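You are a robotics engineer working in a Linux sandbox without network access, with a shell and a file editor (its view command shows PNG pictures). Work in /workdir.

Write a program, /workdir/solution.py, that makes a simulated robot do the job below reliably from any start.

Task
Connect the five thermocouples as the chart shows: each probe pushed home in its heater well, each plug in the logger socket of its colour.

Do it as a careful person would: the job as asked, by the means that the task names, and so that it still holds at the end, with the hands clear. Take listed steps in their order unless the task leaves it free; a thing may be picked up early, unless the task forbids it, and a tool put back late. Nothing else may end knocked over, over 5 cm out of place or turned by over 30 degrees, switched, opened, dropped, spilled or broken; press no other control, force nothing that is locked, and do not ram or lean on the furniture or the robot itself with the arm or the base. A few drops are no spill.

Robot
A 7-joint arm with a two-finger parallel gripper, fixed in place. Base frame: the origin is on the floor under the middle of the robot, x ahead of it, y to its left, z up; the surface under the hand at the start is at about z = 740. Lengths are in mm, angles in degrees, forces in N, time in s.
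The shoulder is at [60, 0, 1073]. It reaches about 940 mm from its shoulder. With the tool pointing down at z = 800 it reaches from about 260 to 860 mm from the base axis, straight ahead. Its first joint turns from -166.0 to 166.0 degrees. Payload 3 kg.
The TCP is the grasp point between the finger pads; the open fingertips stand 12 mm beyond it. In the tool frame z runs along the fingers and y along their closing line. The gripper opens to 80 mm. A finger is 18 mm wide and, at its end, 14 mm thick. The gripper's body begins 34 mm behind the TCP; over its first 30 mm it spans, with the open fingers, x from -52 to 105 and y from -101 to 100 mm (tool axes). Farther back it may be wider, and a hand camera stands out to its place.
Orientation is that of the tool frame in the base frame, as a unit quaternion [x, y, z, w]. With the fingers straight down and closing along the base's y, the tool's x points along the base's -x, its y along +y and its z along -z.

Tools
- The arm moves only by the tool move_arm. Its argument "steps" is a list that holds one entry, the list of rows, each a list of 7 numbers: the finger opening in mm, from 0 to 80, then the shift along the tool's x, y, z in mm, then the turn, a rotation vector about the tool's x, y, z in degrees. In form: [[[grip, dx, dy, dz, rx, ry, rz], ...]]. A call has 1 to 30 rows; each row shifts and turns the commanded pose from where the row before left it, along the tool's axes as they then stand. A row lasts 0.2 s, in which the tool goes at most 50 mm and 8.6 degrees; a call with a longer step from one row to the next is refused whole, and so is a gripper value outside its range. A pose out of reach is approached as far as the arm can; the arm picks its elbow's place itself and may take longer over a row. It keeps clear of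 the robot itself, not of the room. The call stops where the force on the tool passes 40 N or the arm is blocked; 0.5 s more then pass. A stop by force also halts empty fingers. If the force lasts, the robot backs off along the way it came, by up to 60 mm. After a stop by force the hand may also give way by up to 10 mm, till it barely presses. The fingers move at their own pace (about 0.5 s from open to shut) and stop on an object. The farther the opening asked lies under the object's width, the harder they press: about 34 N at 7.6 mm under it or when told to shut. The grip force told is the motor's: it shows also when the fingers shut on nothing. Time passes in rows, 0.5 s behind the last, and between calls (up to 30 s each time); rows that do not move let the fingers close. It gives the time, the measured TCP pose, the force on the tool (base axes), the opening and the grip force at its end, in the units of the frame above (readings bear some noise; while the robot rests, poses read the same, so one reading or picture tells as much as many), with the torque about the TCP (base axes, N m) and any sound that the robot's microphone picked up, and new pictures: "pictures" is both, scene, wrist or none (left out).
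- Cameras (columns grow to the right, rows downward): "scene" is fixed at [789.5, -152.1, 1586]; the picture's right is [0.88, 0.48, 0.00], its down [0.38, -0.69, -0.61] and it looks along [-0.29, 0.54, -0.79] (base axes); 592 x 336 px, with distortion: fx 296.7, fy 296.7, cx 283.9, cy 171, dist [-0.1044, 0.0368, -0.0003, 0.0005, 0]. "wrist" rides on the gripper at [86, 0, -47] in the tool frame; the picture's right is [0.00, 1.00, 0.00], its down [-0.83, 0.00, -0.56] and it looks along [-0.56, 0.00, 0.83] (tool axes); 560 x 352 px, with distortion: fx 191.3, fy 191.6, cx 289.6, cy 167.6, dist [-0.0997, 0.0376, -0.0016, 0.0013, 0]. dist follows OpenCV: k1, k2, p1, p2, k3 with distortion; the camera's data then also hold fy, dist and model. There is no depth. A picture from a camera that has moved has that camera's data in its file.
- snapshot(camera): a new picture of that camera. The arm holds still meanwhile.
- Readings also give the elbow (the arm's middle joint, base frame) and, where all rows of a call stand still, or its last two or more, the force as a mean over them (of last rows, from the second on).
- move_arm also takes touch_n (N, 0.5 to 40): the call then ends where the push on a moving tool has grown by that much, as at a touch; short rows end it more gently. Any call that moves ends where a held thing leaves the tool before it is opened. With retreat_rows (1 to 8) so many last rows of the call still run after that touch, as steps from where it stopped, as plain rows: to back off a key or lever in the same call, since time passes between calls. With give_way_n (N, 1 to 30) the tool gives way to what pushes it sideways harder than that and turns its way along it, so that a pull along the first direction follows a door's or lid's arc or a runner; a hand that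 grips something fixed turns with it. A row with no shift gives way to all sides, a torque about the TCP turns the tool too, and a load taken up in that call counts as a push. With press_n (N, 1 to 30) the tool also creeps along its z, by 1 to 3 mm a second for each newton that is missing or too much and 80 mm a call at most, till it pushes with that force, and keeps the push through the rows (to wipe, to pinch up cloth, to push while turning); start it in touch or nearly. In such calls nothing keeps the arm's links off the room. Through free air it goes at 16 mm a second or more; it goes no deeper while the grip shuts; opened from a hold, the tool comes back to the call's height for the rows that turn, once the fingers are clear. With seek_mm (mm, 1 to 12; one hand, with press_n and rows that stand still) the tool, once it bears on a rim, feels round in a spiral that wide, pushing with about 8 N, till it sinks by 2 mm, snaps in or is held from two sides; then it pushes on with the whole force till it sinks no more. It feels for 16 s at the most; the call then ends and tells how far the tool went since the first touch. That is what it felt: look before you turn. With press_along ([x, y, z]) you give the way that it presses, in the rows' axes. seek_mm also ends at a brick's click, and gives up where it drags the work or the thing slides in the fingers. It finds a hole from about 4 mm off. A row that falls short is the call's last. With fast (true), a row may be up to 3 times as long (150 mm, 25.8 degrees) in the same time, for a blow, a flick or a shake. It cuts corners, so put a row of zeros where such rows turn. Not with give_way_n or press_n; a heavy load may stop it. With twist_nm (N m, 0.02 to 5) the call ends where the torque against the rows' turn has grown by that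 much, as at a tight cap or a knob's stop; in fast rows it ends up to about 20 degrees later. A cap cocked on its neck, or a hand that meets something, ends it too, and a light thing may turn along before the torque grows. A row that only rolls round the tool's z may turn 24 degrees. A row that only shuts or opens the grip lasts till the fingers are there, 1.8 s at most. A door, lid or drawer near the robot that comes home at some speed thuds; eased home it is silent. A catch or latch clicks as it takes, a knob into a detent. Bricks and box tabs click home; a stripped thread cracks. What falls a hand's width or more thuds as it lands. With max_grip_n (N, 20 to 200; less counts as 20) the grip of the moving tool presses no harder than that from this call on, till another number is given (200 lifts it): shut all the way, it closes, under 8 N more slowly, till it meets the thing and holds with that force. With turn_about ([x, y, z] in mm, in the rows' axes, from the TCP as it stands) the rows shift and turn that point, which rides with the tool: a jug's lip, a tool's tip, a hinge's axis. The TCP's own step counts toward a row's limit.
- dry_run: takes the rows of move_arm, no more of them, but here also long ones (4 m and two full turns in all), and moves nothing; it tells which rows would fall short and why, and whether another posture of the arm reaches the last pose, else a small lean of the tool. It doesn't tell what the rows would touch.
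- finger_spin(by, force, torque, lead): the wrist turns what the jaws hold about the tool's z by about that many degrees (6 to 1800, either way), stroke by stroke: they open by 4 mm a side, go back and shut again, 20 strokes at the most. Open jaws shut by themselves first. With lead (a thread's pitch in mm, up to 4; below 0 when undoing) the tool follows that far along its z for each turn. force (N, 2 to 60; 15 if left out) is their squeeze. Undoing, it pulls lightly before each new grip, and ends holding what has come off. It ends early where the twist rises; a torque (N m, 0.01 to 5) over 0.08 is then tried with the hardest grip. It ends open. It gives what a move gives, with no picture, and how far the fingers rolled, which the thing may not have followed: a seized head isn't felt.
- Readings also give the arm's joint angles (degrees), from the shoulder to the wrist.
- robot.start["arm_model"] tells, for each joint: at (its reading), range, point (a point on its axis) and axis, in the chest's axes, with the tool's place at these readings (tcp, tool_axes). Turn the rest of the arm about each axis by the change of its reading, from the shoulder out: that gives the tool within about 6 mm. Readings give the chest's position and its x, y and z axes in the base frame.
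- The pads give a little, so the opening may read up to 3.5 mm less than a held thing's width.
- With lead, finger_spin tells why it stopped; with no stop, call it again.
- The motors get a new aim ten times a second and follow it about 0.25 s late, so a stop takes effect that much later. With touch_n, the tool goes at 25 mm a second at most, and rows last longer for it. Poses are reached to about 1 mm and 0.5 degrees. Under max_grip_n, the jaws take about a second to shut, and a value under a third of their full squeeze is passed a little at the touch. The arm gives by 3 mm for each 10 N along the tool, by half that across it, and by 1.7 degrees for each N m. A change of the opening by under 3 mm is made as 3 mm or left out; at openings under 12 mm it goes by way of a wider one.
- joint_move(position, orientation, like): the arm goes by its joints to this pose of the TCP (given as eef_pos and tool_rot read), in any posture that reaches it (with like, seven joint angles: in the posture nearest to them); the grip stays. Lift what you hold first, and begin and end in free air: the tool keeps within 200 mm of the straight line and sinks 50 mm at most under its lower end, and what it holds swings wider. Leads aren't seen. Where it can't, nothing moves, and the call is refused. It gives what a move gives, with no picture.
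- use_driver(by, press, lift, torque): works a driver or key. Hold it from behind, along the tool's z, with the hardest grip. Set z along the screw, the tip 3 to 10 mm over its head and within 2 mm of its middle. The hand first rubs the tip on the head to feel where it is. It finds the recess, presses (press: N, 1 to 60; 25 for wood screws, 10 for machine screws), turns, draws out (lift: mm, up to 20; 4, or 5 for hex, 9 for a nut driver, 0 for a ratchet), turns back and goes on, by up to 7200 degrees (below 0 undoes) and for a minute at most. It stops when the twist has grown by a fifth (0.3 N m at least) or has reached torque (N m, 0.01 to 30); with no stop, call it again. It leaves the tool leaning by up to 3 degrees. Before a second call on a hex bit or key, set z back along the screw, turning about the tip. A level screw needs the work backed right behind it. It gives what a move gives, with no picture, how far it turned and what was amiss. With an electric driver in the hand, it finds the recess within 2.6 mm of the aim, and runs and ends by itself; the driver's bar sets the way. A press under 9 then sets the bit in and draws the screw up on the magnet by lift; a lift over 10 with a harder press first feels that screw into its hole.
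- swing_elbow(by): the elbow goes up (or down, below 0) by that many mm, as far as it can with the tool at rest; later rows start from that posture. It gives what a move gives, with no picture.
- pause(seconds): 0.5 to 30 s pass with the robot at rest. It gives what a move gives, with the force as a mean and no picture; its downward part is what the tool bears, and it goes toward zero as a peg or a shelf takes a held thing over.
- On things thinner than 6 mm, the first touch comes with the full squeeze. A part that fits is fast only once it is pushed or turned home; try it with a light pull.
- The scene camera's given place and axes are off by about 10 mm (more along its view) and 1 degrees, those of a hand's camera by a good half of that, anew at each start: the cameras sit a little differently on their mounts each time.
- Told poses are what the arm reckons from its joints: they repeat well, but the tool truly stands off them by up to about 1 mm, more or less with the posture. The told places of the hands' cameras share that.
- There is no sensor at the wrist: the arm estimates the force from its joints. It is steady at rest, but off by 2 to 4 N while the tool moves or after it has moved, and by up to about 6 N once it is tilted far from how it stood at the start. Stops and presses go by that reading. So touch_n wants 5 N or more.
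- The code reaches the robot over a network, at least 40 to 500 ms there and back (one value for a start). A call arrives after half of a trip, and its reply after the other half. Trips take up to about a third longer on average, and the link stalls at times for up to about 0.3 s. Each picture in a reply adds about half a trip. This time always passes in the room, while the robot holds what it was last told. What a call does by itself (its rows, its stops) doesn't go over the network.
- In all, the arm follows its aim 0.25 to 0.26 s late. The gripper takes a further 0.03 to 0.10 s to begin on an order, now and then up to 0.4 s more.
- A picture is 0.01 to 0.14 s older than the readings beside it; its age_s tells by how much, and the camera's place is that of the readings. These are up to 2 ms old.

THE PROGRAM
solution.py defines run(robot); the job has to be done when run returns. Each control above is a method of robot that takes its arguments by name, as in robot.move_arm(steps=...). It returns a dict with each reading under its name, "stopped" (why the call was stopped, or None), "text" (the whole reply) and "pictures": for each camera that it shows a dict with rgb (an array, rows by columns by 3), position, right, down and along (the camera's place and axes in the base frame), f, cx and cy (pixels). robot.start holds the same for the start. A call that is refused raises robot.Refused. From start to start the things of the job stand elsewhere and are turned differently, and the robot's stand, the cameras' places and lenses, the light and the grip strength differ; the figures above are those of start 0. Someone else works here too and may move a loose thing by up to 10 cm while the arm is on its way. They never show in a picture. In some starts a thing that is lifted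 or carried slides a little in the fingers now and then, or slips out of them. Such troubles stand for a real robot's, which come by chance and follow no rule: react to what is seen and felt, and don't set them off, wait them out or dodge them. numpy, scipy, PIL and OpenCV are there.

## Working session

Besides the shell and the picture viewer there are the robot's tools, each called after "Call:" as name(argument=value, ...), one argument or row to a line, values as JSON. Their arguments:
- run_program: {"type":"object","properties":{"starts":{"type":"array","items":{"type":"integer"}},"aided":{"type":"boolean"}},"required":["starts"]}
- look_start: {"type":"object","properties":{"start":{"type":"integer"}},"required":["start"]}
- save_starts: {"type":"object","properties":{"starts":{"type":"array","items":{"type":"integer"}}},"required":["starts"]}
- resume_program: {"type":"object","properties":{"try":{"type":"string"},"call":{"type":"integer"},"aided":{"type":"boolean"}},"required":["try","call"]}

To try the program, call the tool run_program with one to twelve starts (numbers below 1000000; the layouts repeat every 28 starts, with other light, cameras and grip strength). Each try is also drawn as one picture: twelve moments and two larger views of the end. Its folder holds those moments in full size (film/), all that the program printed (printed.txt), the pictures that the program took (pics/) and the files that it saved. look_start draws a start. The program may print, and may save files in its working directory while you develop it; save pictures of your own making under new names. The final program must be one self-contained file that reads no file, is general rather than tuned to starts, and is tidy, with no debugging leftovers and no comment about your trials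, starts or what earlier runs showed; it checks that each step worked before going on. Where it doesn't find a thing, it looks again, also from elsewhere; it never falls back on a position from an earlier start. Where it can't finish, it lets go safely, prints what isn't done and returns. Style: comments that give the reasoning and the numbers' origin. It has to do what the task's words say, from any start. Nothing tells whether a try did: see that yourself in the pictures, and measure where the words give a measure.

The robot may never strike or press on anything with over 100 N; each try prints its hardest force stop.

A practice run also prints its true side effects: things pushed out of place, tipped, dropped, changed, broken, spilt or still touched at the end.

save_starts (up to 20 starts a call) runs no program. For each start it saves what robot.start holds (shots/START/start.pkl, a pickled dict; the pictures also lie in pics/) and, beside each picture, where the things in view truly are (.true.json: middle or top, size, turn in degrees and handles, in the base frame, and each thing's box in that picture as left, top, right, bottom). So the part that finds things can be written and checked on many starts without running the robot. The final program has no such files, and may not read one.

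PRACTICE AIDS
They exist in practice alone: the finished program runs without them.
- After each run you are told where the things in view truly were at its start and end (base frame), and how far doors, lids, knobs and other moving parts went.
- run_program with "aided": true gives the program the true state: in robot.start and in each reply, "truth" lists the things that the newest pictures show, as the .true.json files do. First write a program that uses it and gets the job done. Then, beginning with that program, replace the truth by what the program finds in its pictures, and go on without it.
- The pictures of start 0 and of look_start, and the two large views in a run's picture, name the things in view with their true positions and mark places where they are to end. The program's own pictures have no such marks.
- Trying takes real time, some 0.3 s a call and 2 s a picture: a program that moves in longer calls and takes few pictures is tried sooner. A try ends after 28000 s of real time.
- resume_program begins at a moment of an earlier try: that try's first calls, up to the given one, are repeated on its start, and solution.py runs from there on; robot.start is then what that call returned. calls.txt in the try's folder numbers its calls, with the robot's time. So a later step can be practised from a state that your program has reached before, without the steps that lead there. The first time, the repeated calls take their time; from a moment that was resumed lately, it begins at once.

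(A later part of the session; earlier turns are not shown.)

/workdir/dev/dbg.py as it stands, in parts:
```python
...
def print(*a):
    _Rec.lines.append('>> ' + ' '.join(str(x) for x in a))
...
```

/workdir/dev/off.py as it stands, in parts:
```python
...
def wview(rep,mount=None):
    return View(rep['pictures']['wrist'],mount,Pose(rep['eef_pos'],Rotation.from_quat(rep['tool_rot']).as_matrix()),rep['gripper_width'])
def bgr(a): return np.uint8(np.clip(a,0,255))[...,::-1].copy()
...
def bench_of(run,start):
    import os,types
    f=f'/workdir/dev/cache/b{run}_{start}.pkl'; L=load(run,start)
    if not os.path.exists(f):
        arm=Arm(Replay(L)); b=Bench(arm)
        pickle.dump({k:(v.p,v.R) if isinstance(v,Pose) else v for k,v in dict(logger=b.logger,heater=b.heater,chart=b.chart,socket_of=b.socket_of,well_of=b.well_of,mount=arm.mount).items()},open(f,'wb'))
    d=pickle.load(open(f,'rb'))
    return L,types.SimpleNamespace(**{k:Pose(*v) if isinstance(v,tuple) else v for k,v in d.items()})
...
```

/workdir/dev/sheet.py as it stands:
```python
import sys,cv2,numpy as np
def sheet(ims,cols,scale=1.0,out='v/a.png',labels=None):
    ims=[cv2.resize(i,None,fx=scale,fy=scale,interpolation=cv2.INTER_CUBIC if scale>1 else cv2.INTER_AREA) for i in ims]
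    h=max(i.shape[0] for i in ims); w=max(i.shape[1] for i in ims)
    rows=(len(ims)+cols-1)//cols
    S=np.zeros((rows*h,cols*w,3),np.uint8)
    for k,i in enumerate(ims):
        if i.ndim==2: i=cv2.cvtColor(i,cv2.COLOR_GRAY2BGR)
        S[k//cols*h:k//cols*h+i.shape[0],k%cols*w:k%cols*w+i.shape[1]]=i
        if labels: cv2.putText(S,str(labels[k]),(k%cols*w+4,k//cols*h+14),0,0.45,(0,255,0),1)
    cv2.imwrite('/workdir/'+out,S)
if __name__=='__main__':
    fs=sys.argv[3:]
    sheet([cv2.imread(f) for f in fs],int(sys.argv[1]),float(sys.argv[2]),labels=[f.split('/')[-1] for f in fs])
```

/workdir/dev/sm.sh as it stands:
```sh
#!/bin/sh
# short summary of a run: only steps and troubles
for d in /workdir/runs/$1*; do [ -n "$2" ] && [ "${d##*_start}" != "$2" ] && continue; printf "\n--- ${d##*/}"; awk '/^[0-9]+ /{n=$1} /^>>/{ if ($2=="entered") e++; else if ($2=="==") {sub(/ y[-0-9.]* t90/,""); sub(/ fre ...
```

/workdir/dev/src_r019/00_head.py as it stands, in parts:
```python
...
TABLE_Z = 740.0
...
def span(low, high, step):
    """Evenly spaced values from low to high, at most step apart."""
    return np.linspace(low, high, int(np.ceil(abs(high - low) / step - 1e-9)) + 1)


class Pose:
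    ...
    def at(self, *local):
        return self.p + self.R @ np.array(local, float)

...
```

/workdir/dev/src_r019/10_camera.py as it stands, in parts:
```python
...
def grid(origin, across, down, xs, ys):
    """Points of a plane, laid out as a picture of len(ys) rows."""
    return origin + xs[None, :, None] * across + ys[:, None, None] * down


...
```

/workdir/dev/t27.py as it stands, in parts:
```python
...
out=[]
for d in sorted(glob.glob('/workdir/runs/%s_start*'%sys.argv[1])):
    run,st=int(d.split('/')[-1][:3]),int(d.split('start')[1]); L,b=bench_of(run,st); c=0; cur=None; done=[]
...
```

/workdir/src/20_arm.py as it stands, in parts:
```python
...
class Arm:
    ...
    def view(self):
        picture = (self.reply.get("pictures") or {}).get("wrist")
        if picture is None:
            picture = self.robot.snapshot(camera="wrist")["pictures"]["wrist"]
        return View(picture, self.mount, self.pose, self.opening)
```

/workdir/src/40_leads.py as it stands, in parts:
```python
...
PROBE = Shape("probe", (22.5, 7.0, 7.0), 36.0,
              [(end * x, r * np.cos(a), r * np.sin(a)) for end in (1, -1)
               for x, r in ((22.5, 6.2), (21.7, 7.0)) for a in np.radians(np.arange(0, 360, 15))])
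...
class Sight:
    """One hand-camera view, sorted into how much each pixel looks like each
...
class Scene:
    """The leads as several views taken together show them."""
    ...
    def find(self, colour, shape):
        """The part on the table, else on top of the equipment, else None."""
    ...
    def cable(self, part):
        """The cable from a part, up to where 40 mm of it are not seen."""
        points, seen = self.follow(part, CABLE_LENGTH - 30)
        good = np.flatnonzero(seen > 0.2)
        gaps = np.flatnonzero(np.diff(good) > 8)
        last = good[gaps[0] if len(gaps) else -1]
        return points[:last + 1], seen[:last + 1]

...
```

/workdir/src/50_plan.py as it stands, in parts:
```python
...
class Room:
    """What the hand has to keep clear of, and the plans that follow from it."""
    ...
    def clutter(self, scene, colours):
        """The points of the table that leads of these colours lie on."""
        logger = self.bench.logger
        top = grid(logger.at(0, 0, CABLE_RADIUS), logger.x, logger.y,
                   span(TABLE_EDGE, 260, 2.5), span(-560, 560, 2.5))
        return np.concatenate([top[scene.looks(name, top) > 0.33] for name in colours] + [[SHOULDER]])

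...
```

View /workdir/v/a.png

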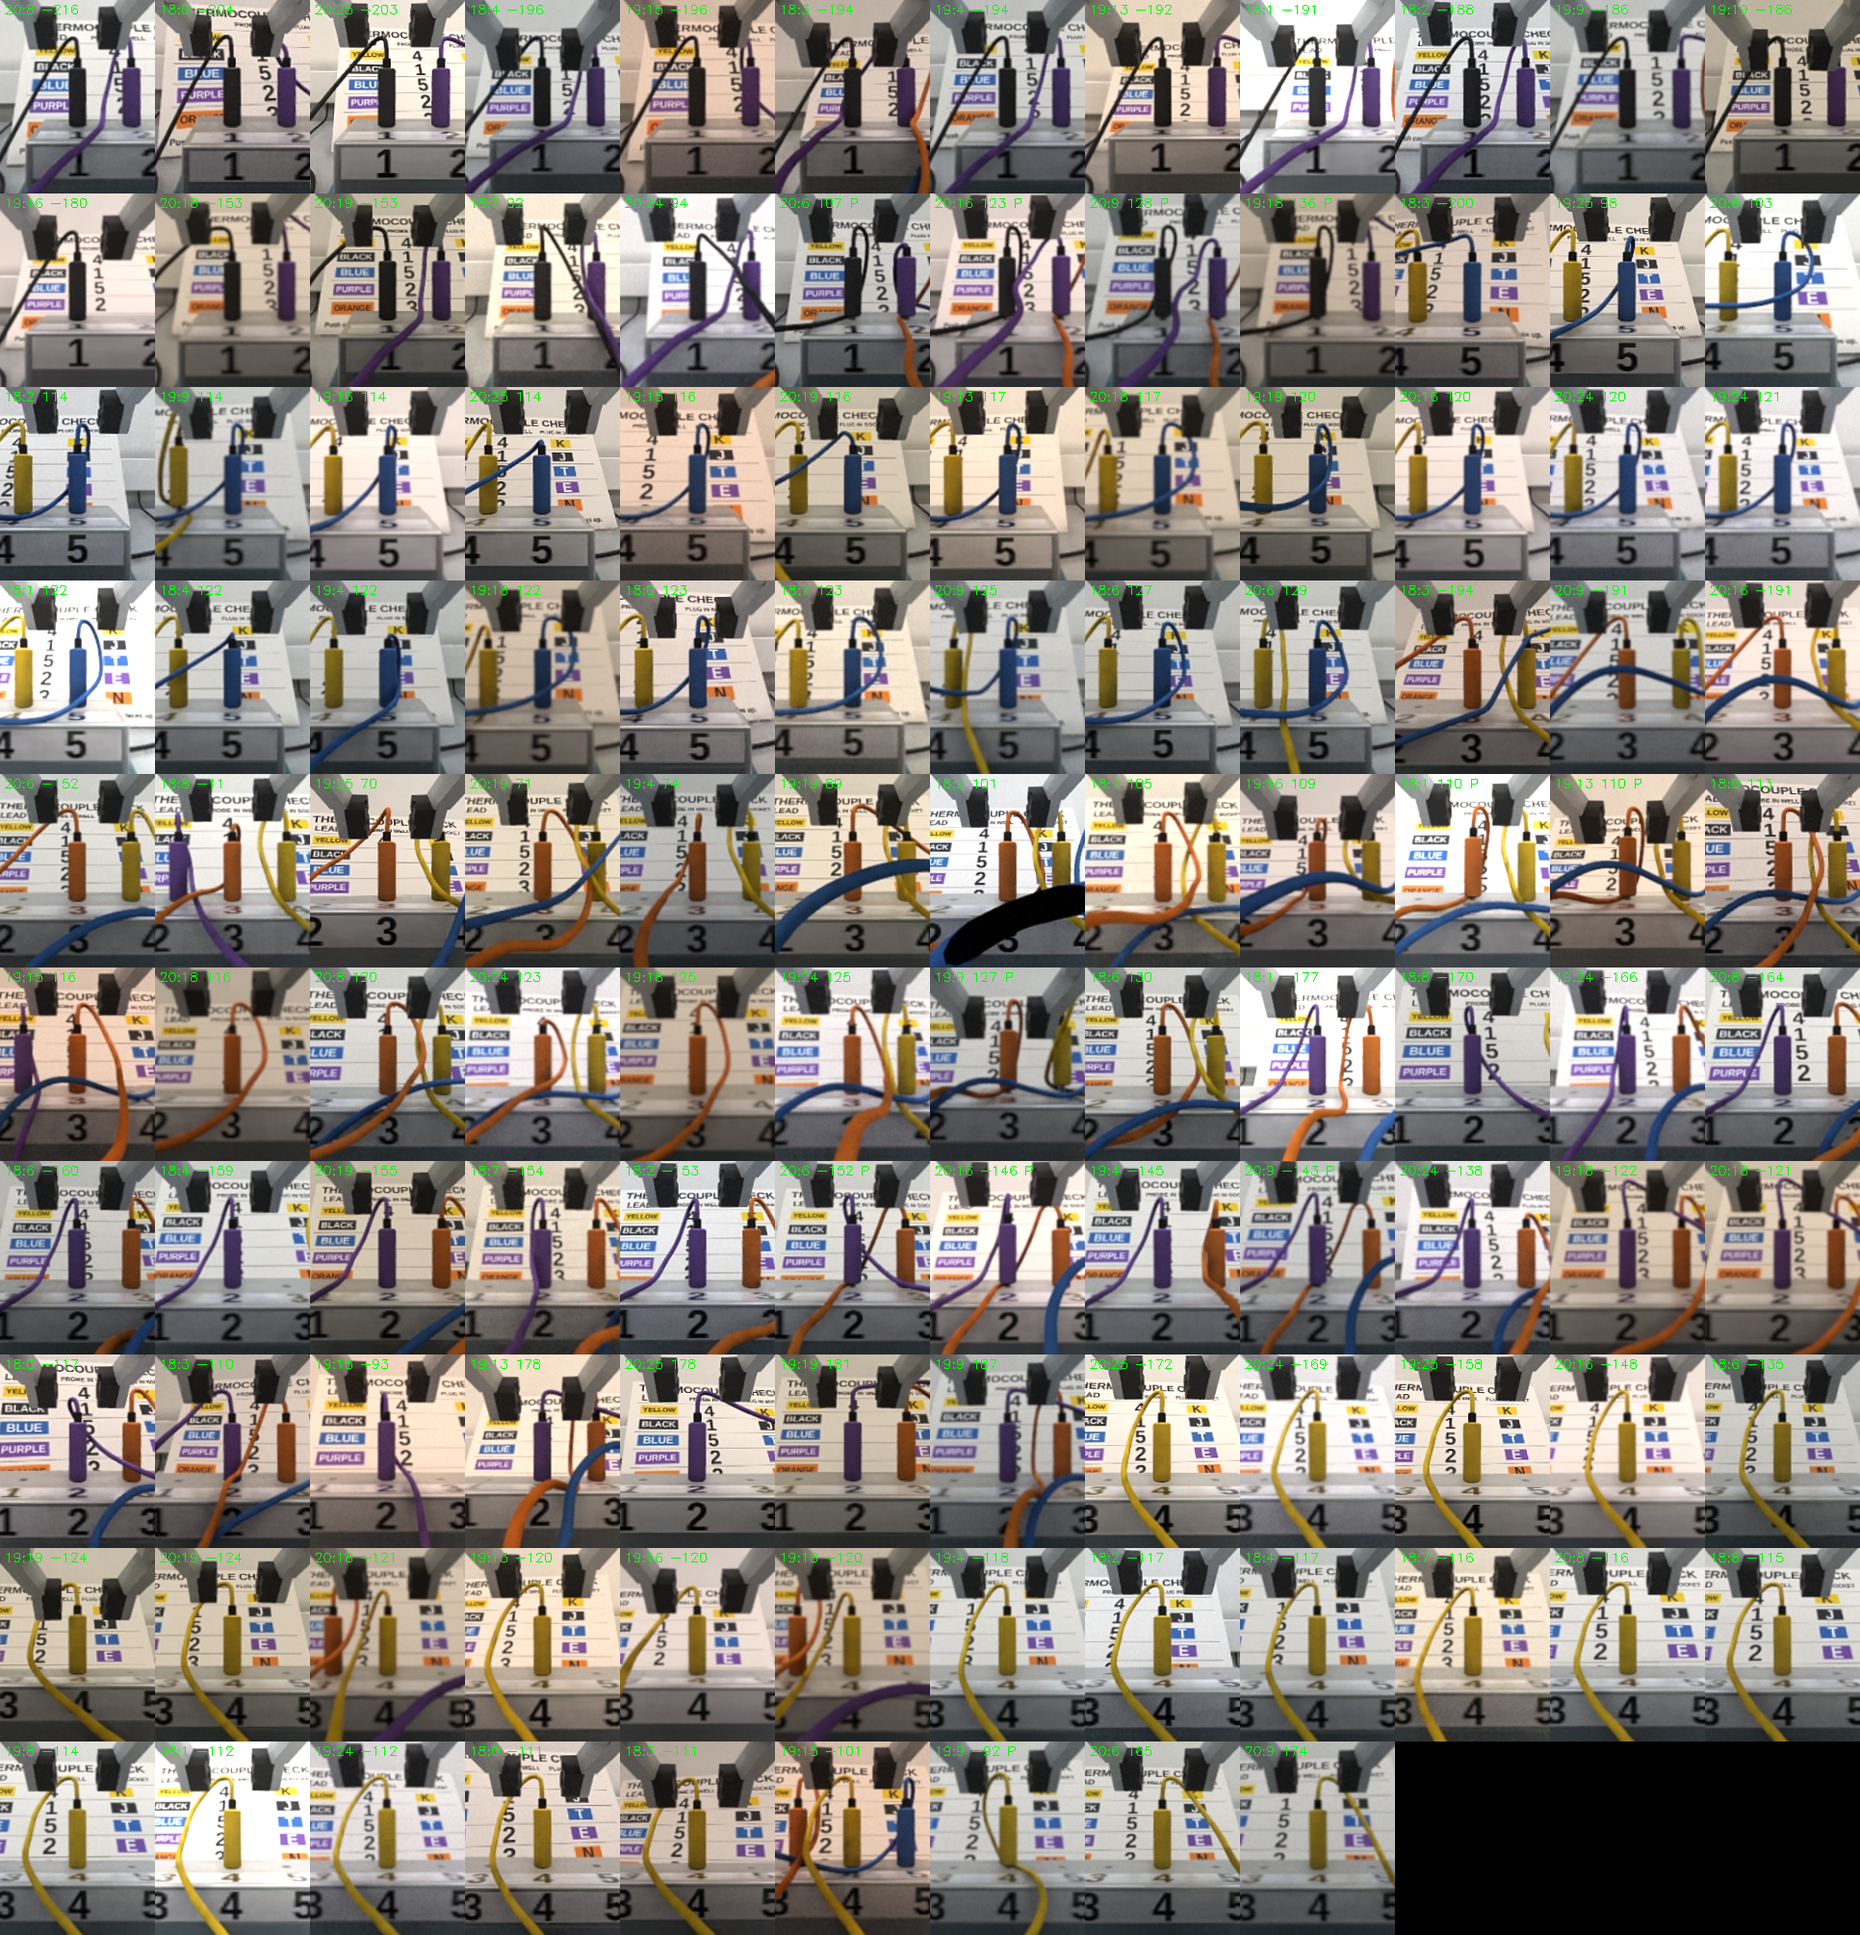

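```bash
cd /workdir/dev && ./sm.sh 020 25 | cut -c1-220 | head -50; cat mp.py; timeout 300 python3 t24.py 20:25
```

```text
--- 020_start25
21 black plug [100 197 6] -4 0.86 | 24 shift [-80 140 6] 0 w 34.0
39 black plug [-78 135 6] -26 0.83 | e1 NOSNAP | e0 snap out 0.5
56 purple plug [101 -203 6] 17 0.91 | 61 shift [-40 -200 6] 0 w 34.0
74 purple plug [-40 -199 6] 19 0.91 | e1 NOSNAP | e0 snap out 0.5
91 orange plug [-15 268 6] -32 0.92 | e6 NOSNAP | e0 NOSNAP | e1 NOSNAP | e0 NOSNAP | e1 NOSNAP | e0 NOSNAP out 4.5 | e1 snap out 0.5
145 blue plug [75 380 6] 44 0.91 free 175 | 150 shift [-20 400 6] 0 w 34.0
165 blue plug [-17 413 6] 65 0.91 | e1 snap out 0.5
182 yellow plug [81 -308 6] 32 0.9 | e1 NOSNAP | e0 NOSNAP out 3.5 | e1 snap out 0.5
211 yellow probe [47 -259 7] -58 0.93 | 216 shift [-60 -180 7] 75 w 14.0
229 yellow probe [-63 -180 7] -16 0.92 | e6 snap out -0.2
263 blue probe [10 331 7] 66 0.93 | e2 snap out 0.0
287 orange probe [-13 131 29] 97 0.86 T[0 -3 -3] y168 t60 | 287 orange probe: there is no way to take it
292 orange probe [-12 130 29] 97 0.83 y168 t60 | 292 orange probe: there is no way to take it
297 orange probe [-11 131 28] 97 0.83 y168 t60 | 297 orange probe: there is no way to take it
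302 orange probe [-11 131 27] 98 0.83 y168 t60 | 302 orange probe: there is no way to take it
307 orange probe [-12 131 28] 98 0.83 y168 t60 | 307 orange probe: there is no way to take it
312 orange probe [-11 131 28] 97 0.83 y168 t60 | 312 orange probe: there is no way to take it
317 purple probe [106 -241 7] -7 0.94 | e1 snap out 0.2
337 black probe [94 230 7] 24 0.88 | 342 shift [120 280 7] 0 w 14.0
355 black probe [119 279 7] 23 0.86 | e1 snap out 0.0
374 orange probe [-11 131 28] 97 0.82 y167 t60 | 374 orange probe: there is no way to take it
379 orange probe [-12 131 28] 97 0.82 y167 t60 | 379 orange probe: there is no way to take it
384 orange probe [-11 130 28] 98 0.81 y167 t60 | 384 orange probe: there is no way to take it
389 orange probe [-11 130 28] 97 0.82 y167 t60 | 389 orange probe: there is no way to take it
394 orange probe [-11 131 28] 98 0.82 y167 t60 | 394 orange probe: there is no way to take it
399 orange probe [-11 131 27] 97 0.81 y167 t60 | 399 orange probe: there is no way to take it out -0.2 out -0.2
413 orange probe [-11 131 27] 97 0.82 y163 t60 | 413 orange probe: there is no way to take it
418 orange probe [-12 131 28] 97 0.81 y163 t60 | 418 orange probe: there is no way to take it
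423 orange probe [-11 131 27] 98 0.82 y163 t60 | 423 orange probe: there is no way to take it
428 orange probe [-11 131 27] 98 0.81 y163 t60 | 428 orange probe: there is no way to take it
433 orange probe [-11 131 27] 97 0.82 y163 t60 | 433 orange probe: there is no way to take it
438 orange probe [-11 131 27] 97 0.82 y163 t60 | 438 orange probe: there is no way to take it
443 orange probe [-11 131 28] 97 0.82 y163 t60 | 443 orange probe: there is no way to take it
448 orange probe [-12 131 29] 97 0.82 y163 t60 | 448 orange probe: there is no way to take it
453 orange probe [-11 131 27] 97 0.82 y163 t60 | 453 orange probe: there is no way to take it
458 orange probe [-11 131 28] 97 0.82 y163 t60 | 458 orange probe: there is no way to take it
463 orange probe [-12 131 28] 97 0.81 y163 t60 | 463 orange probe: there is no way to take it
468 orange probe [-11 131 28] 97 0.82 y163 t60 | 468 orange probe: there is no way to take it out -0.5 out 0.0
482 orange probe [-11 131 27] 98 0.82 y163 t60 | 482 orange probe: there is no way to take it
487 orange probe [-11 131 28] 97 0.81 y163 t60 | 487 orange probe: there is no way to take it
492 orange probe [-11 131 27] 97 0.82 y163 t60 | 492 orange probe: there is no way to take it
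497 orange probe [-11 131 27] 97 0.82 y163 t60 | 497 orange probe: there is no way to take it
502 orange probe [-11 131 27] 97 0.82 y163 t60 | 502 orange probe: there is no way to take it
507 orange probe [-11 131 28] 98 0.82 y163 t60 | 507 orange probe: there is no way to take it
512 orange probe [-11 131 27] 98 0.81 y163 t60 | 512 orange probe: there is no way to take it
517 orange probe [-11 131 27] 97 0.82 y163 t60 | 517 orange probe: there is no way to take it
522 orange probe [-12 131 29] 97 0.82 y163 t60 | 522 orange probe: there is no way to take it
527 orange probe [-12 131 29] 97 0.82 y163 t60 | 527 orange probe: there is no way to take it
from off import *
# mp.py RUN COLS SCALE start:call[s] ...
run,cols,k=sys.argv[1],int(sys.argv[2]),float(sys.argv[3]); ims=[]; Ls={}
for a in sys.argv[4:]:
    st,c=a.split(':'); L=Ls.get(st) or Ls.setdefault(st,pickle.load(open(glob.glob(f'/workdir/runs/{int(run):03d}_start{st}/log.pkl')[0],'rb')))
    cam='scene' if c.endswith('s') else 'wrist'; i=int(c.rstrip('s'))
    while not (L[i][2].get('pictures') or {}).get(cam): i-=1
    im=cv2.imdecode(L[i][2]['pictures'][cam]['png'],1)[...,::-1].copy(); im=cv2.resize(im,(int(560*k),int(352*k)),interpolation=cv2.INTER_CUBIC)
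    cv2.putText(im,f'{st}:{i}',(4,16),0,.55,(0,0,255),2); ims.append(im)
    if len(Ls)>2: Ls={st:L}
while len(ims)%cols: ims.append(ims[0]*0)
cv2.imwrite('/workdir/v/a.png',np.vstack([np.hstack(ims[i:i+cols]) for i in range(0,len(ims),cols)]))
20:25 ora-pl: ora(18,301>33,304) | blu-pl: blu(78,432>62,420) | blu-pl: blu(62,420>17,345) ORA(33,304>-18,222) | yel-pl: yel(112,-340>57,-271) | yel-pr: yel(57,-271>-48,-183) | blu-pr: ORA(-18,222>-11,145) | bla-pr: bla(114,241>133,286)
```

```bash
cd /workdir/dev && rm -f ../v/a.png && python3 mp.py 20 3 1.15 25:143 25:163 25:172s 25:174s 25:178s 25:261 25:270s 25:273s 25:285 25:286 25:287 25:372
```

```text
(no output)
```

View /workdir/v/a.png

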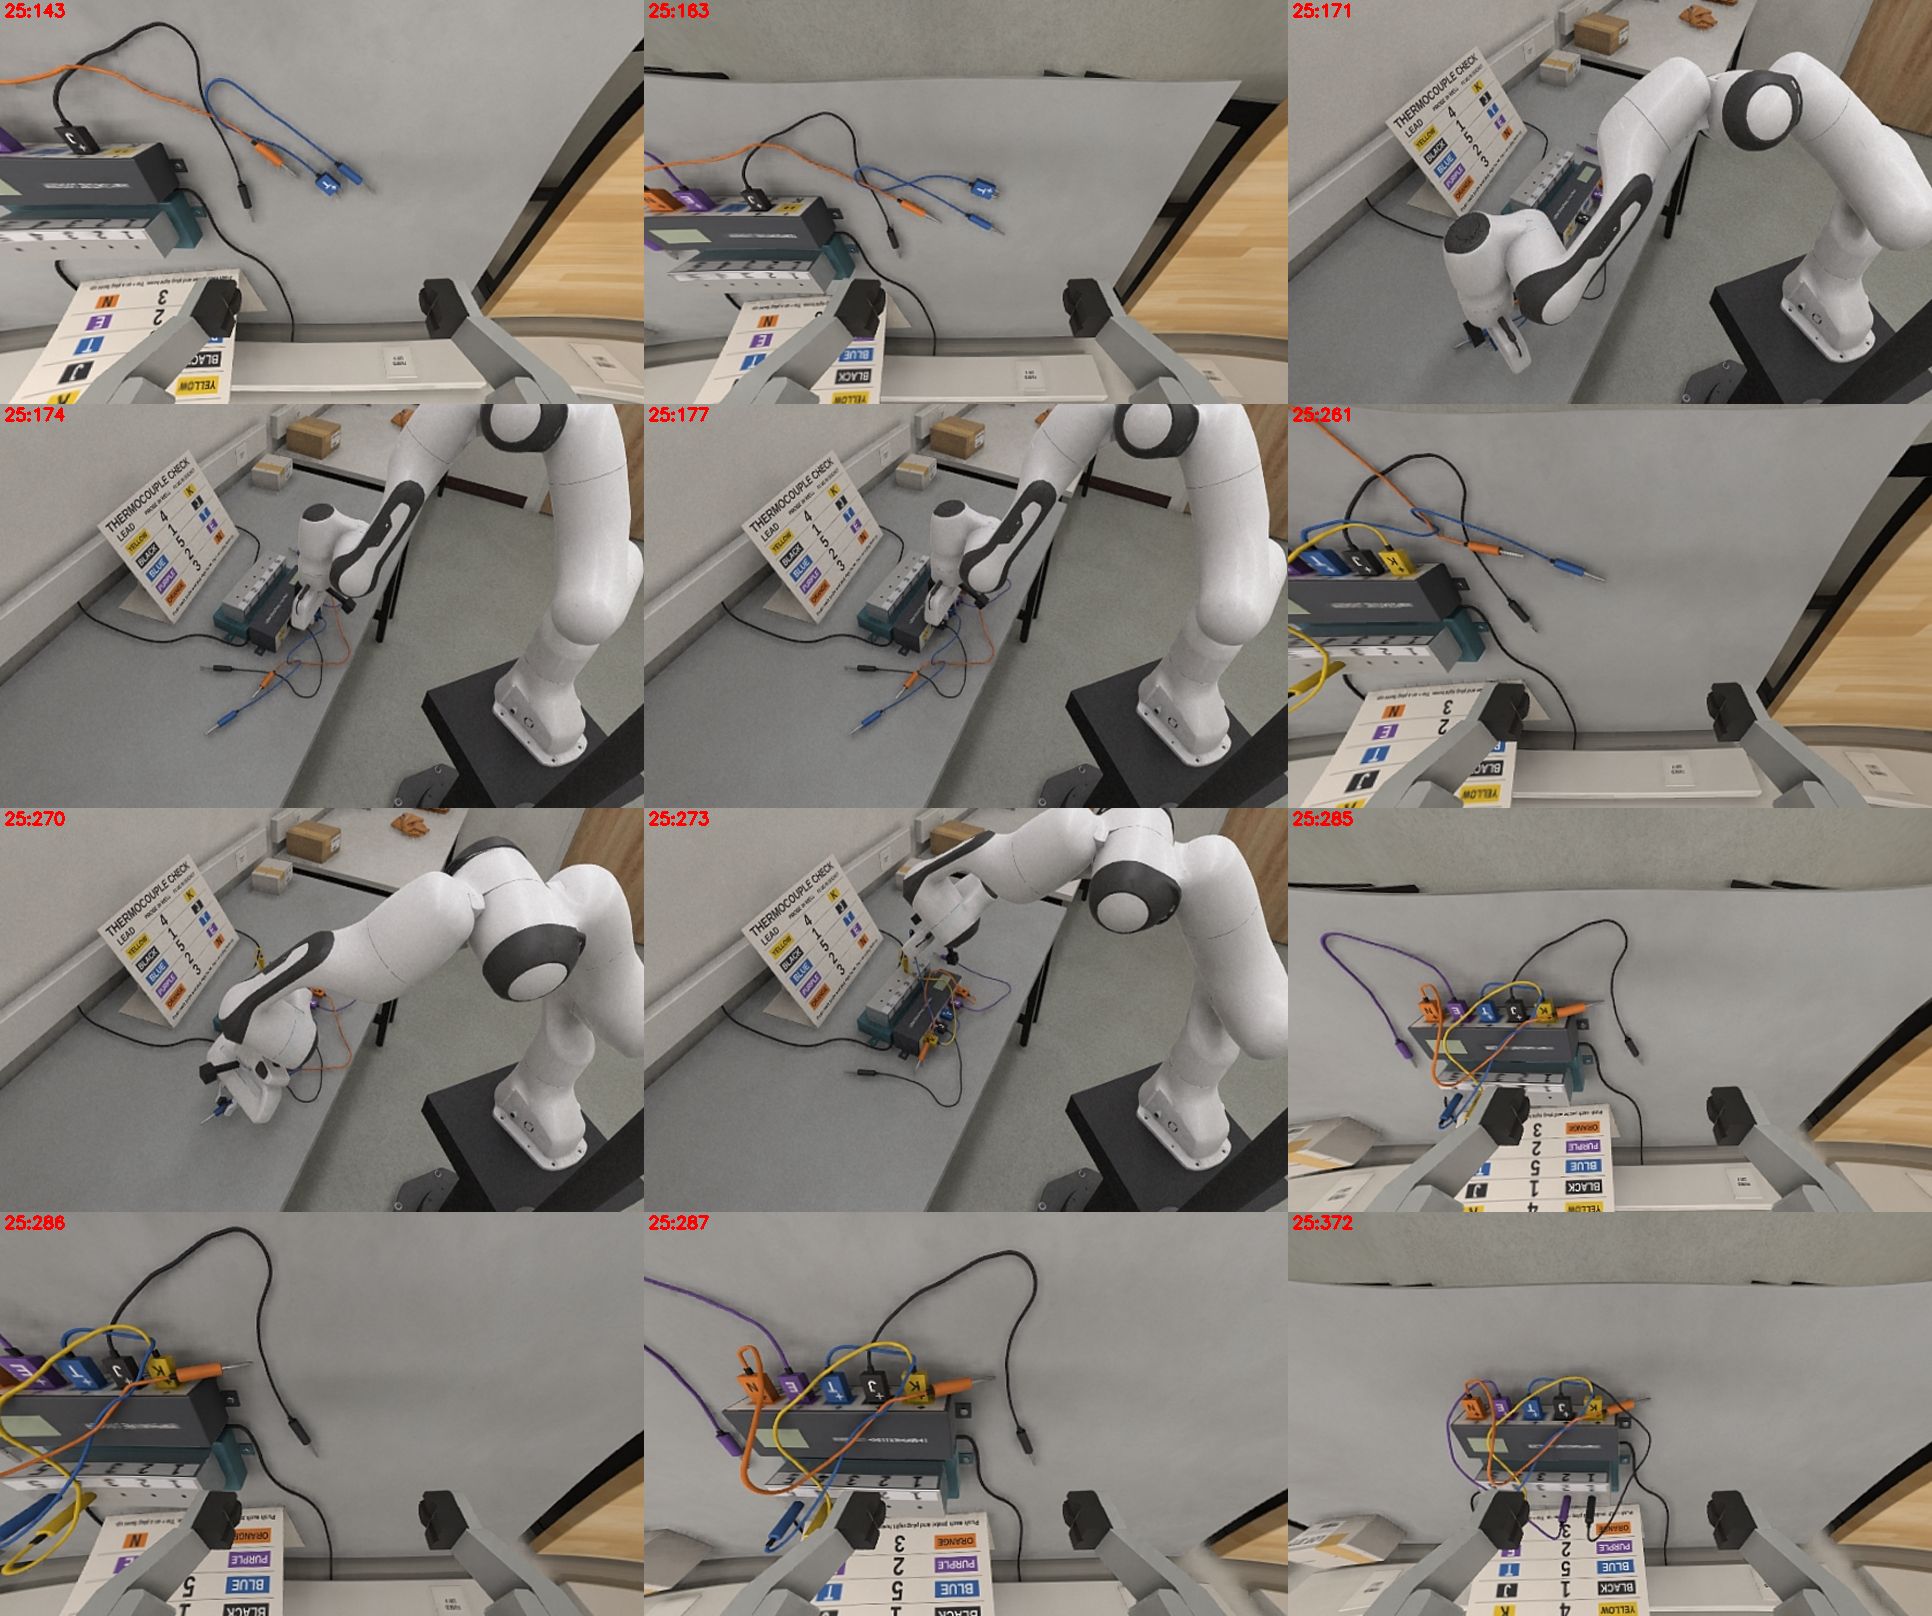

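```bash
cd /workdir/dev && cat off.py && cat t24.py t22.py
```

```text
import sys,pickle,glob,json,time
sys.path.insert(0,'/workdir/dev')
from sheet import sheet
for _f in sorted(glob.glob('/workdir/src/*.py')): exec(compile(open(_f).read(),_f,'exec'))
def load(run,start='*'):
    L=pickle.load(open(glob.glob(f'/workdir/runs/{int(run):03d}_start{start}/log.pkl')[0],'rb'))
    for _,_,rep in L:
        for p in (rep.get('pictures') or {}).values():
            if 'png' in p: p['rgb']=cv2.imdecode(p['png'],1)
    return L
def wview(rep,mount=None):
    return View(rep['pictures']['wrist'],mount,Pose(rep['eef_pos'],Rotation.from_quat(rep['tool_rot']).as_matrix()),rep['gripper_width'])
def bgr(a): return np.uint8(np.clip(a,0,255))[...,::-1].copy()
class Replay:
    """Feeds logged replies back, to rebuild Arm and Bench offline."""
    class Refused(Exception): pass
    def __init__(s,L): s.L=L; s.start=L[0][2]; s.i=0
    def __getattr__(s,name):
        def call(**kw):
            s.i+=1; assert s.L[s.i][0]==name,(s.i,name,s.L[s.i][0]); return s.L[s.i][2]
        return call
def bench_of(run,start):
    import os,types
    f=f'/workdir/dev/cache/b{run}_{start}.pkl'; L=load(run,start)
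    if not os.path.exists(f):
        arm=Arm(Replay(L)); b=Bench(arm)
        pickle.dump({k:(v.p,v.R) if isinstance(v,Pose) else v for k,v in dict(logger=b.logger,heater=b.heater,chart=b.chart,socket_of=b.socket_of,well_of=b.well_of,mount=arm.mount).items()},open(f,'wb'))
    d=pickle.load(open(f,'rb'))
    return L,types.SimpleNamespace(**{k:Pose(*v) if isinstance(v,tuple) else v for k,v in d.items()})
BGR=dict(black=(0,255,0),yellow=(0,255,255),orange=(0,128,255),blue=(255,128,0),purple=(255,0,200))
def paint(s):
    im=np.zeros(s.rgb.shape)
    for c,e in s.looks.items(): im+=np.nan_to_num(e)[...,None]*BGR[c]
    im+=np.isnan(s.looks['black'])[...,None]*40+np.isnan(s.looks['blue'])[...,None]*40
    return np.uint8(np.clip(im,0,255))
def draw(s,parts=(),cables=(),k=2):
    im=cv2.resize(bgr(s.view.rgb),None,fx=k,fy=k,interpolation=cv2.INTER_CUBIC)
    P=lambda q:np.int32(np.round(((np.clip(q,-999,1999)+.5)*k-.5)*8))
    for p in parts:
        if p is None: continue
        cv2.polylines(im,[P(s.outline(p.shape,p.pose)[1])],True,(0,255,0),1,cv2.LINE_AA,3)
        cv2.polylines(im,[P(s.view.pixels(p.pose.to_world([[p.shape.half[0],0,0],[p.shape.half[0]+p.shape.nose,0,0]])))],False,(0,0,255),1,cv2.LINE_AA,3)
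    for c in cables:
        for q in P(s.view.pixels(c)): cv2.circle(im,tuple(map(int,q)),8,(255,255,255),-1,cv2.LINE_AA,3)
    return im
def debug(*a): pass
def truly(*a): return ''
PICTURES='wrist'
def pose_of(r): return Pose(r['eef_pos'],Rotation.from_quat(r['tool_rot']).as_matrix())
def state(run,start,call,n=3):
    """bench, scene, room and arm stop as they were at the survey that ended with this call"""
    import re
    L,b=bench_of(run,start)
    idx=[i for i in range(call+1) if (L[i][2].get('pictures') or {}).get('wrist') and not (i+1<=call and L[i+1][0]=='joint_move')][-n:]
    sc=Scene([Sight(wview(L[i][2],b.mount),b) for i in idx],b); room=Room(b); k=None; c=0
    for l in open(glob.glob(f'/workdir/runs/{int(run):03d}_start{start}/trace.txt')[0]):
        if l[0].isdigit(): c=int(l.split()[0])
        if c>call: break
        if l.startswith('>> =='): w=l.split(); k=(w[2],PLUG if w[3]=='plug' else PROBE)
        if l.startswith('>> pushed') and 'snap' in l: room.seated[k]=room.seat(*k)
    for key in itertools.product(COLOURS,(PLUG,PROBE)):
        if key not in room.seated:
            p=sc.find(*key)
            if p: room.loose[key]=p
    P=pose_of(L[idx[-1]][2])
    return L,b,sc,room,(P,winding(P)),room.loose.get(k)
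from off import *
# where the probes truly are after each step: t24.py run:start ...
for a in sys.argv[1:]:
    run,st=map(int,a.split(':')); L,b=bench_of(run,st); fr=b.logger
    marks={}; c=0; cur='start'
    for l in open(glob.glob(f'/workdir/runs/{run:03d}_start{st}/trace.txt')[0]):
        if l[0].isdigit(): c=int(l.split()[0])
        if l.startswith('>> =='): w=l.split(); marks[c]=cur; cur=w[2][:3]+'-'+w[3][:2]
    pos={}; shown={}; out=[]
    for i,(_,_,rep) in enumerate(L):
        col=None; n=0
        for t in rep.get('truth') or []:
            if 'lead' in t['name']: col=t['name'][:3]; n=0
            elif 'plug' in t['name']:
                n+=1
                if n>1: col=None
            elif 'probe' in t['name'] and col:
                pos[col]=fr.to_local(t['centre']); shown.setdefault(col,pos[col]); col=None
        if i in marks:
            ch=[f"{k.upper() if k!=marks[i][:3] else k}({shown[k][0]:.0f},{shown[k][1]:.0f}>{p[0]:.0f},{p[1]:.0f})" for k,p in sorted(pos.items()) if p[2]<60 and np.linalg.norm(p-shown[k])>15]
            if ch: out.append(marks[i]+': '+' '.join(ch))
            shown.update({k:p for k,p in pos.items() if np.linalg.norm(p-shown[k])>15})
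    print(a,' | '.join(out))
from off import *
# initial state of both sides from the first high view: t22.py COLS run:start ...
ims=[];lab=[];cols=int(sys.argv[1])
for a in sys.argv[2:]:
    run,st=map(int,a.split(':')); L,b=bench_of(run,st); fr=b.logger; s=920*cols/1800; H=[]
    for c in range(10,20):
        p=(L[c][2].get('pictures') or {}).get('wrist')
        if p and p['position'][2]>1030 and abs(fr.to_local(p['position'])[1])>150: H.append(wview(L[c][2],b.mount))
    G=grid(fr.at(0,0,6),-fr.y,-fr.x,span(-490,430,s),span(-220,270,s))
    ims.append(bgr(np.where(fr.to_local(G)[...,1:2]>0,H[-1].at(G),H[0].at(G)))); lab.append(a)
sheet(ims,cols,1,labels=lab)
```

```bash
cd /workdir/dev && cat > t29.py <<'E'
from off import *
# at the last survey before each plug's carry: do earlier probes' cables lie on this lead?
ims=[];lab=[]
for d in sorted(glob.glob('/workdir/runs/%s_start*'%sys.argv[1])):
    run,st=int(d.split('/')[-1][:3]),int(d.split('start')[1]); L,b=bench_of(run,st); fr=b.logger; c=0; first={}
    for l in open(d+'/trace.txt'):
        if l[0].isdigit(): c=int(l.split()[0])
        if l.startswith('>> ==') and l.split()[3]=='plug': first.setdefault(l.split()[2],c)
    out=[]; done=[]
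    for col,call in first.items():
        idx=[i for i in range(call+1) if (L[i][2].get('pictures') or {}).get('wrist') and not (i+1<=call and L[i+1][0]=='joint_move')][-3:]
        same=[e for e in done if (e in('yellow','purple'))==(col in('yellow','purple'))]
        if same:
            sc=Scene([Sight(wview(L[i][2],b.mount),b) for i in idx],b); room=Room(b); tree=cKDTree(room.clutter(sc,[col])); hit=False
            for e in same:
                p=sc.find(e,PROBE)
                if p is None: continue
                line=np.r_[p.pose.p+np.outer(span(58,-30,5),p.pose.x),sc.cable(p)[0]]; line[:,2]=TABLE_Z+2
                k=np.flatnonzero(tree.query(line)[0]<6)
                if len(k): out.append(f"{e[:3]}/{col[:3]} at {k[0]*5}..{k[-1]*5} of {len(line)*5} free {p.free:.0f}"); hit=True
            if hit:
                s=-1 if col in('yellow','purple') else 1
                ims.append(bgr(sc.sights[0].view.at(grid(fr.at(0,s*230,6),-fr.y,-fr.x,span(-250,250,1.35),span(-200,220,1.35))))); lab.append(f'{run}:{st} {col}')
        done.append(col)
    print(run,st,' | '.join(out),flush=True)
sheet(ims,5,1,labels=lab)
E
rm -f ../v/a.png; timeout 560 python3 t29.py '0[12][890]'; timeout 100 python3 t24.py $(ls -d ../runs/0[12][90]_* | sed 's/.*runs\/0//; s/_start/:/' | grep -v '^10') | sed 's/[a-z]*-p[la]: [^|]*| //g' | grep '[A-Z]' | cut -c1-260
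```

```text
10 6 
18 0 
18 1 
18 2 
18 3 
18 4 bla/blu at 235..315 of 470 free 200 | ora/blu at 85..170 of 470 free 200
18 6 bla/ora at 0..5 of 125 free 200
18 7 bla/ora at 195..295 of 470 free 200 | pur/yel at 100..395 of 470 free 200
18 8 
19 13 pur/yel at 185..205 of 210 free 200
19 15 bla/ora at 0..30 of 130 free 200 | yel/pur at 340..350 of 470 free 200
19 16 pur/yel at 0..30 of 130 free 200
19 18 pur/yel at 150..155 of 160 free 200
19 19 ora/blu at 80..170 of 435 free 200
19 24 bla/ora at 115..125 of 140 free 200
19 25 bla/blu at 180..230 of 470 free 200 | ora/blu at 85..160 of 415 free 200
19 4 bla/blu at 235..320 of 470 free 200 | ora/blu at 85..170 of 470 free 200
19 8 ora/blu at 0..5 of 135 free 200
19 9 
20 16 
20 18 pur/yel at 155..355 of 360 free 200
20 19 ora/blu at 85..175 of 425 free 200
20 24 bla/ora at 110..125 of 140 free 200
20 25 bla/blu at 210..235 of 470 free 200 | ora/blu at 85..160 of 430 free 200
20 6 pur/yel at 150..185 of 190 free 200
20 8 ora/blu at 0..5 of 160 free 200
20 9 
19:16 yel-pr: PUR(-9,-157>-7,-138) yel(79,-256>-89,-252) | ora-pr: ora(95,245>-74,273) | bla-pr: bla(4,157>-46,179)
19:18 ora-pr: ora(30,281>-91,249) | yel-pr: PUR(95,-217>92,-200) | pur-pr: pur(92,-200>82,-273) | blu-pr: blu(164,258>143,289) | bla-pr: bla(4,231>-50,271)
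19:19 blu-pr: ORA(60,255>72,241) | ora-pr: ora(72,241>-79,272) | bla-pr: bla(10,191>-22,198)
19:25 yel-pr: yel(50,-270>-48,-183) | blu-pr: blu(11,316>-38,346) | blu-pr: ORA(-8,219>9,195) | ora-pr: ora(9,195>-69,238) | ora-pr: ora(-69,238>-108,242) | ora-pr: ora(-108,242>-78,253)
19:4 yel-pr: yel(44,-268>-92,-252) | blu-pr: ORA(-11,215>-51,160) | ora-pr: ora(-51,160>-119,260) | pur-pr: pur(-23,-181>-88,-227) | bla-pr: bla(168,235>152,283)
20:19 blu-pr: ORA(88,265>74,233) | ora-pr: ora(74,233>-66,271) | pur-pr: pur(19,-237>11,-284)
20:24 yel-pr: yel(105,-241>-65,-185) | ora-pr: BLA(13,142>-55,129) | bla-pr: bla(-55,129>-106,218)
20:25 yel-pr: yel(57,-271>-48,-183) | blu-pr: ORA(-18,222>-11,145) | bla-pr: bla(114,241>133,286)
```

View /workdir/v/a.png

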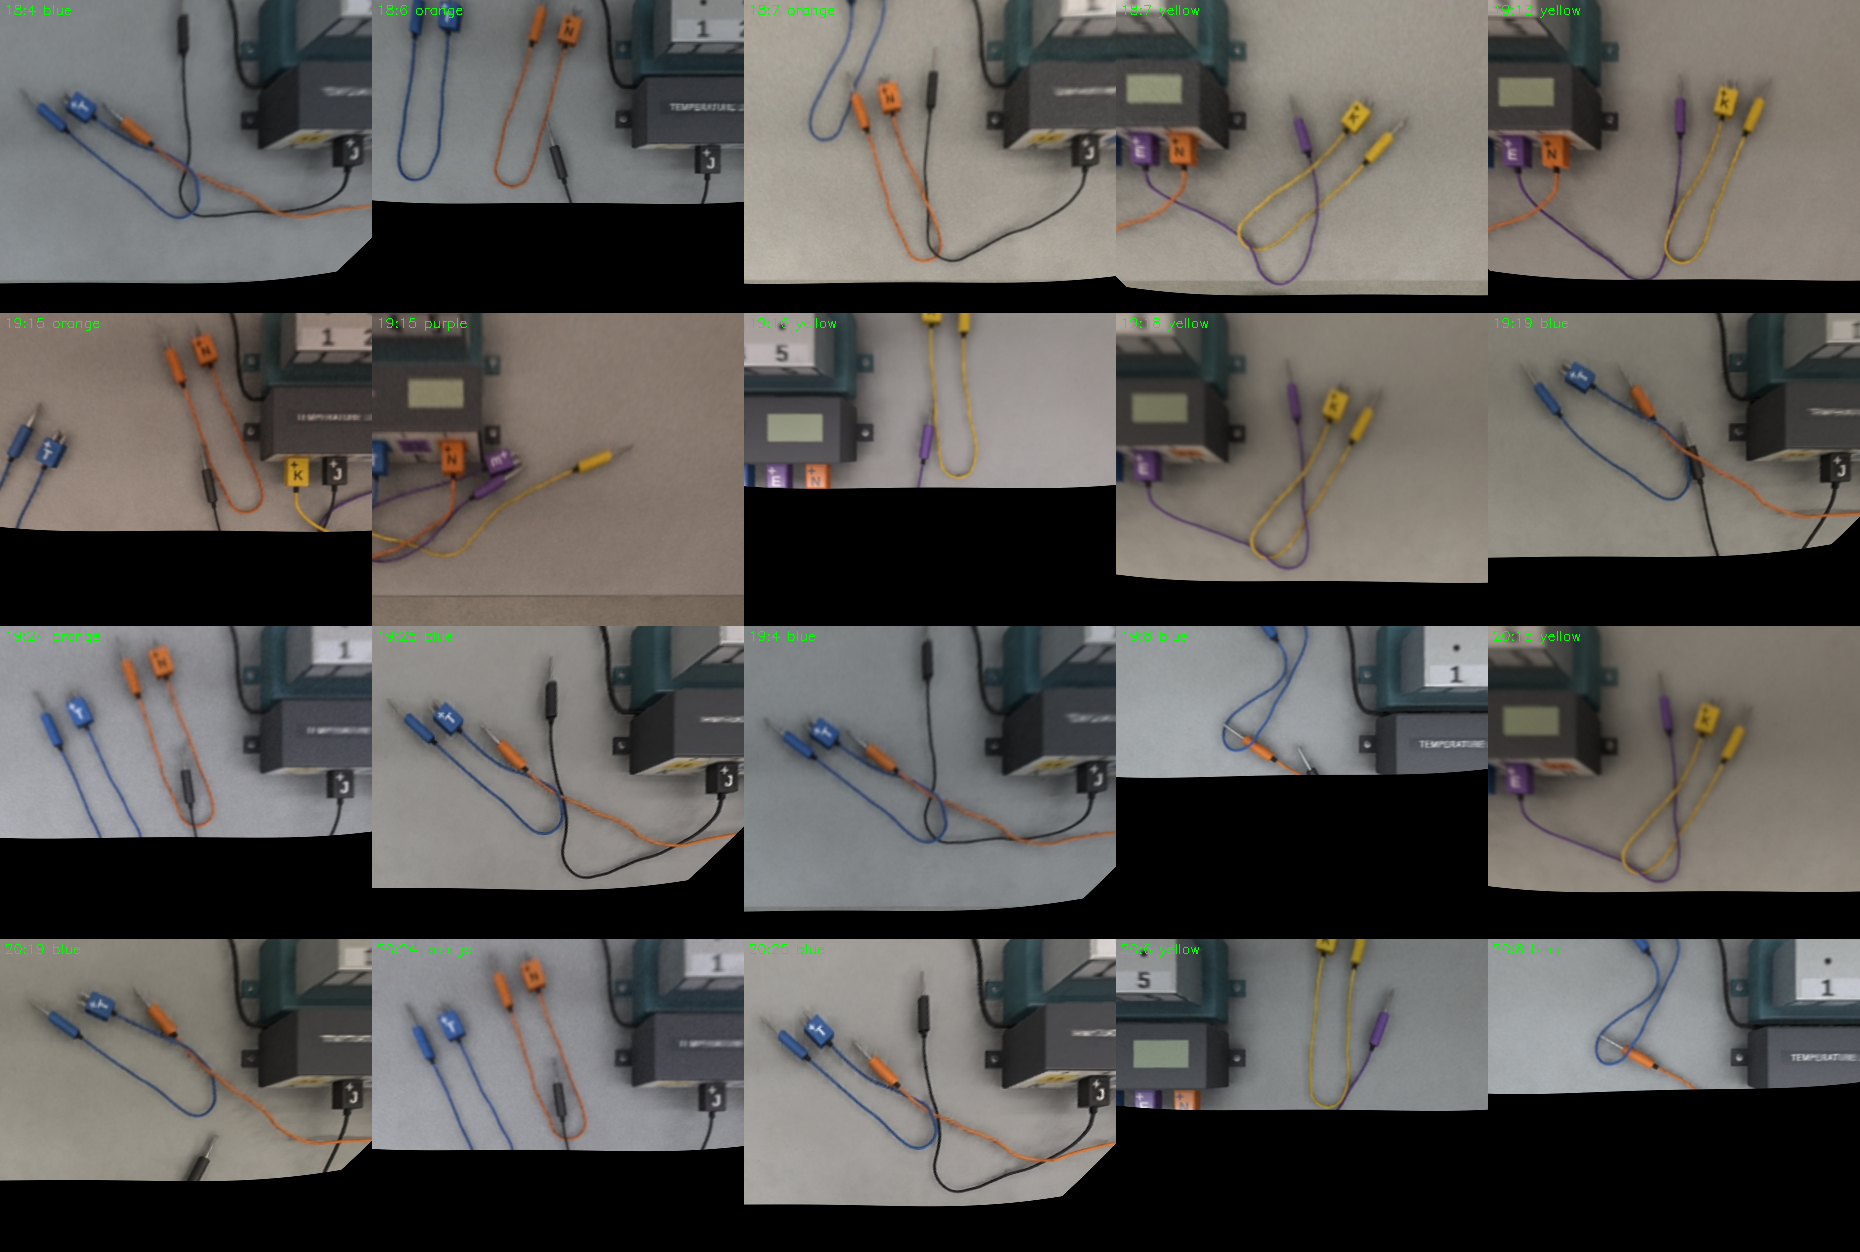

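```bash
cd /workdir/dev && cat t28.py; for a in 020:25:blue 020:19:blue 020:24:orange 020:18:yellow 019:4:blue 018:7:yellow 020:6:yellow 019:13:yellow; do IFS=: read r s c <<< "$a"; ./sm.sh $r $s | grep -m1 "$c plug" | cut -c1-30; done
```

```text
from off import *
# parking places from the initial survey: t28.py run:start:call:colour
for a in sys.argv[1:]:
    run,st,c,col=a.split(':'); L,b,sc,room,here,_=state(int(run),int(st),int(c)); p=room.loose[(col,PROBE)]; fr=b.logger
    print(a,fr.to_local(p.pose.p).round(),room.unplugged(),'gap',room.swept().query(p.pose.to_world([[0,0,0],[55,0,0]]))[0].round(),'free',sc.free_length(p),[(fr.to_local(l.pose.p)[:2].round().tolist(),round(wrap(azimuth_of(l.pose.x)-azimuth_of(fr.x)))) for l,ch in itertools.islice(room.resting_places(p,sc),4)])
145 blue plug [75 380 6] 44 0.
106 blue plug [109 346 7] 66 0
94 orange plug [151 263 6] 20 
130 yellow plug [74 -274 7] -2
85 blue plug [55 372 7] 54 0.8
103 yellow plug [41 -302 7] -3
182 yellow plug [201 -264 6] -
137 yellow plug [62 -300 6] -1
```

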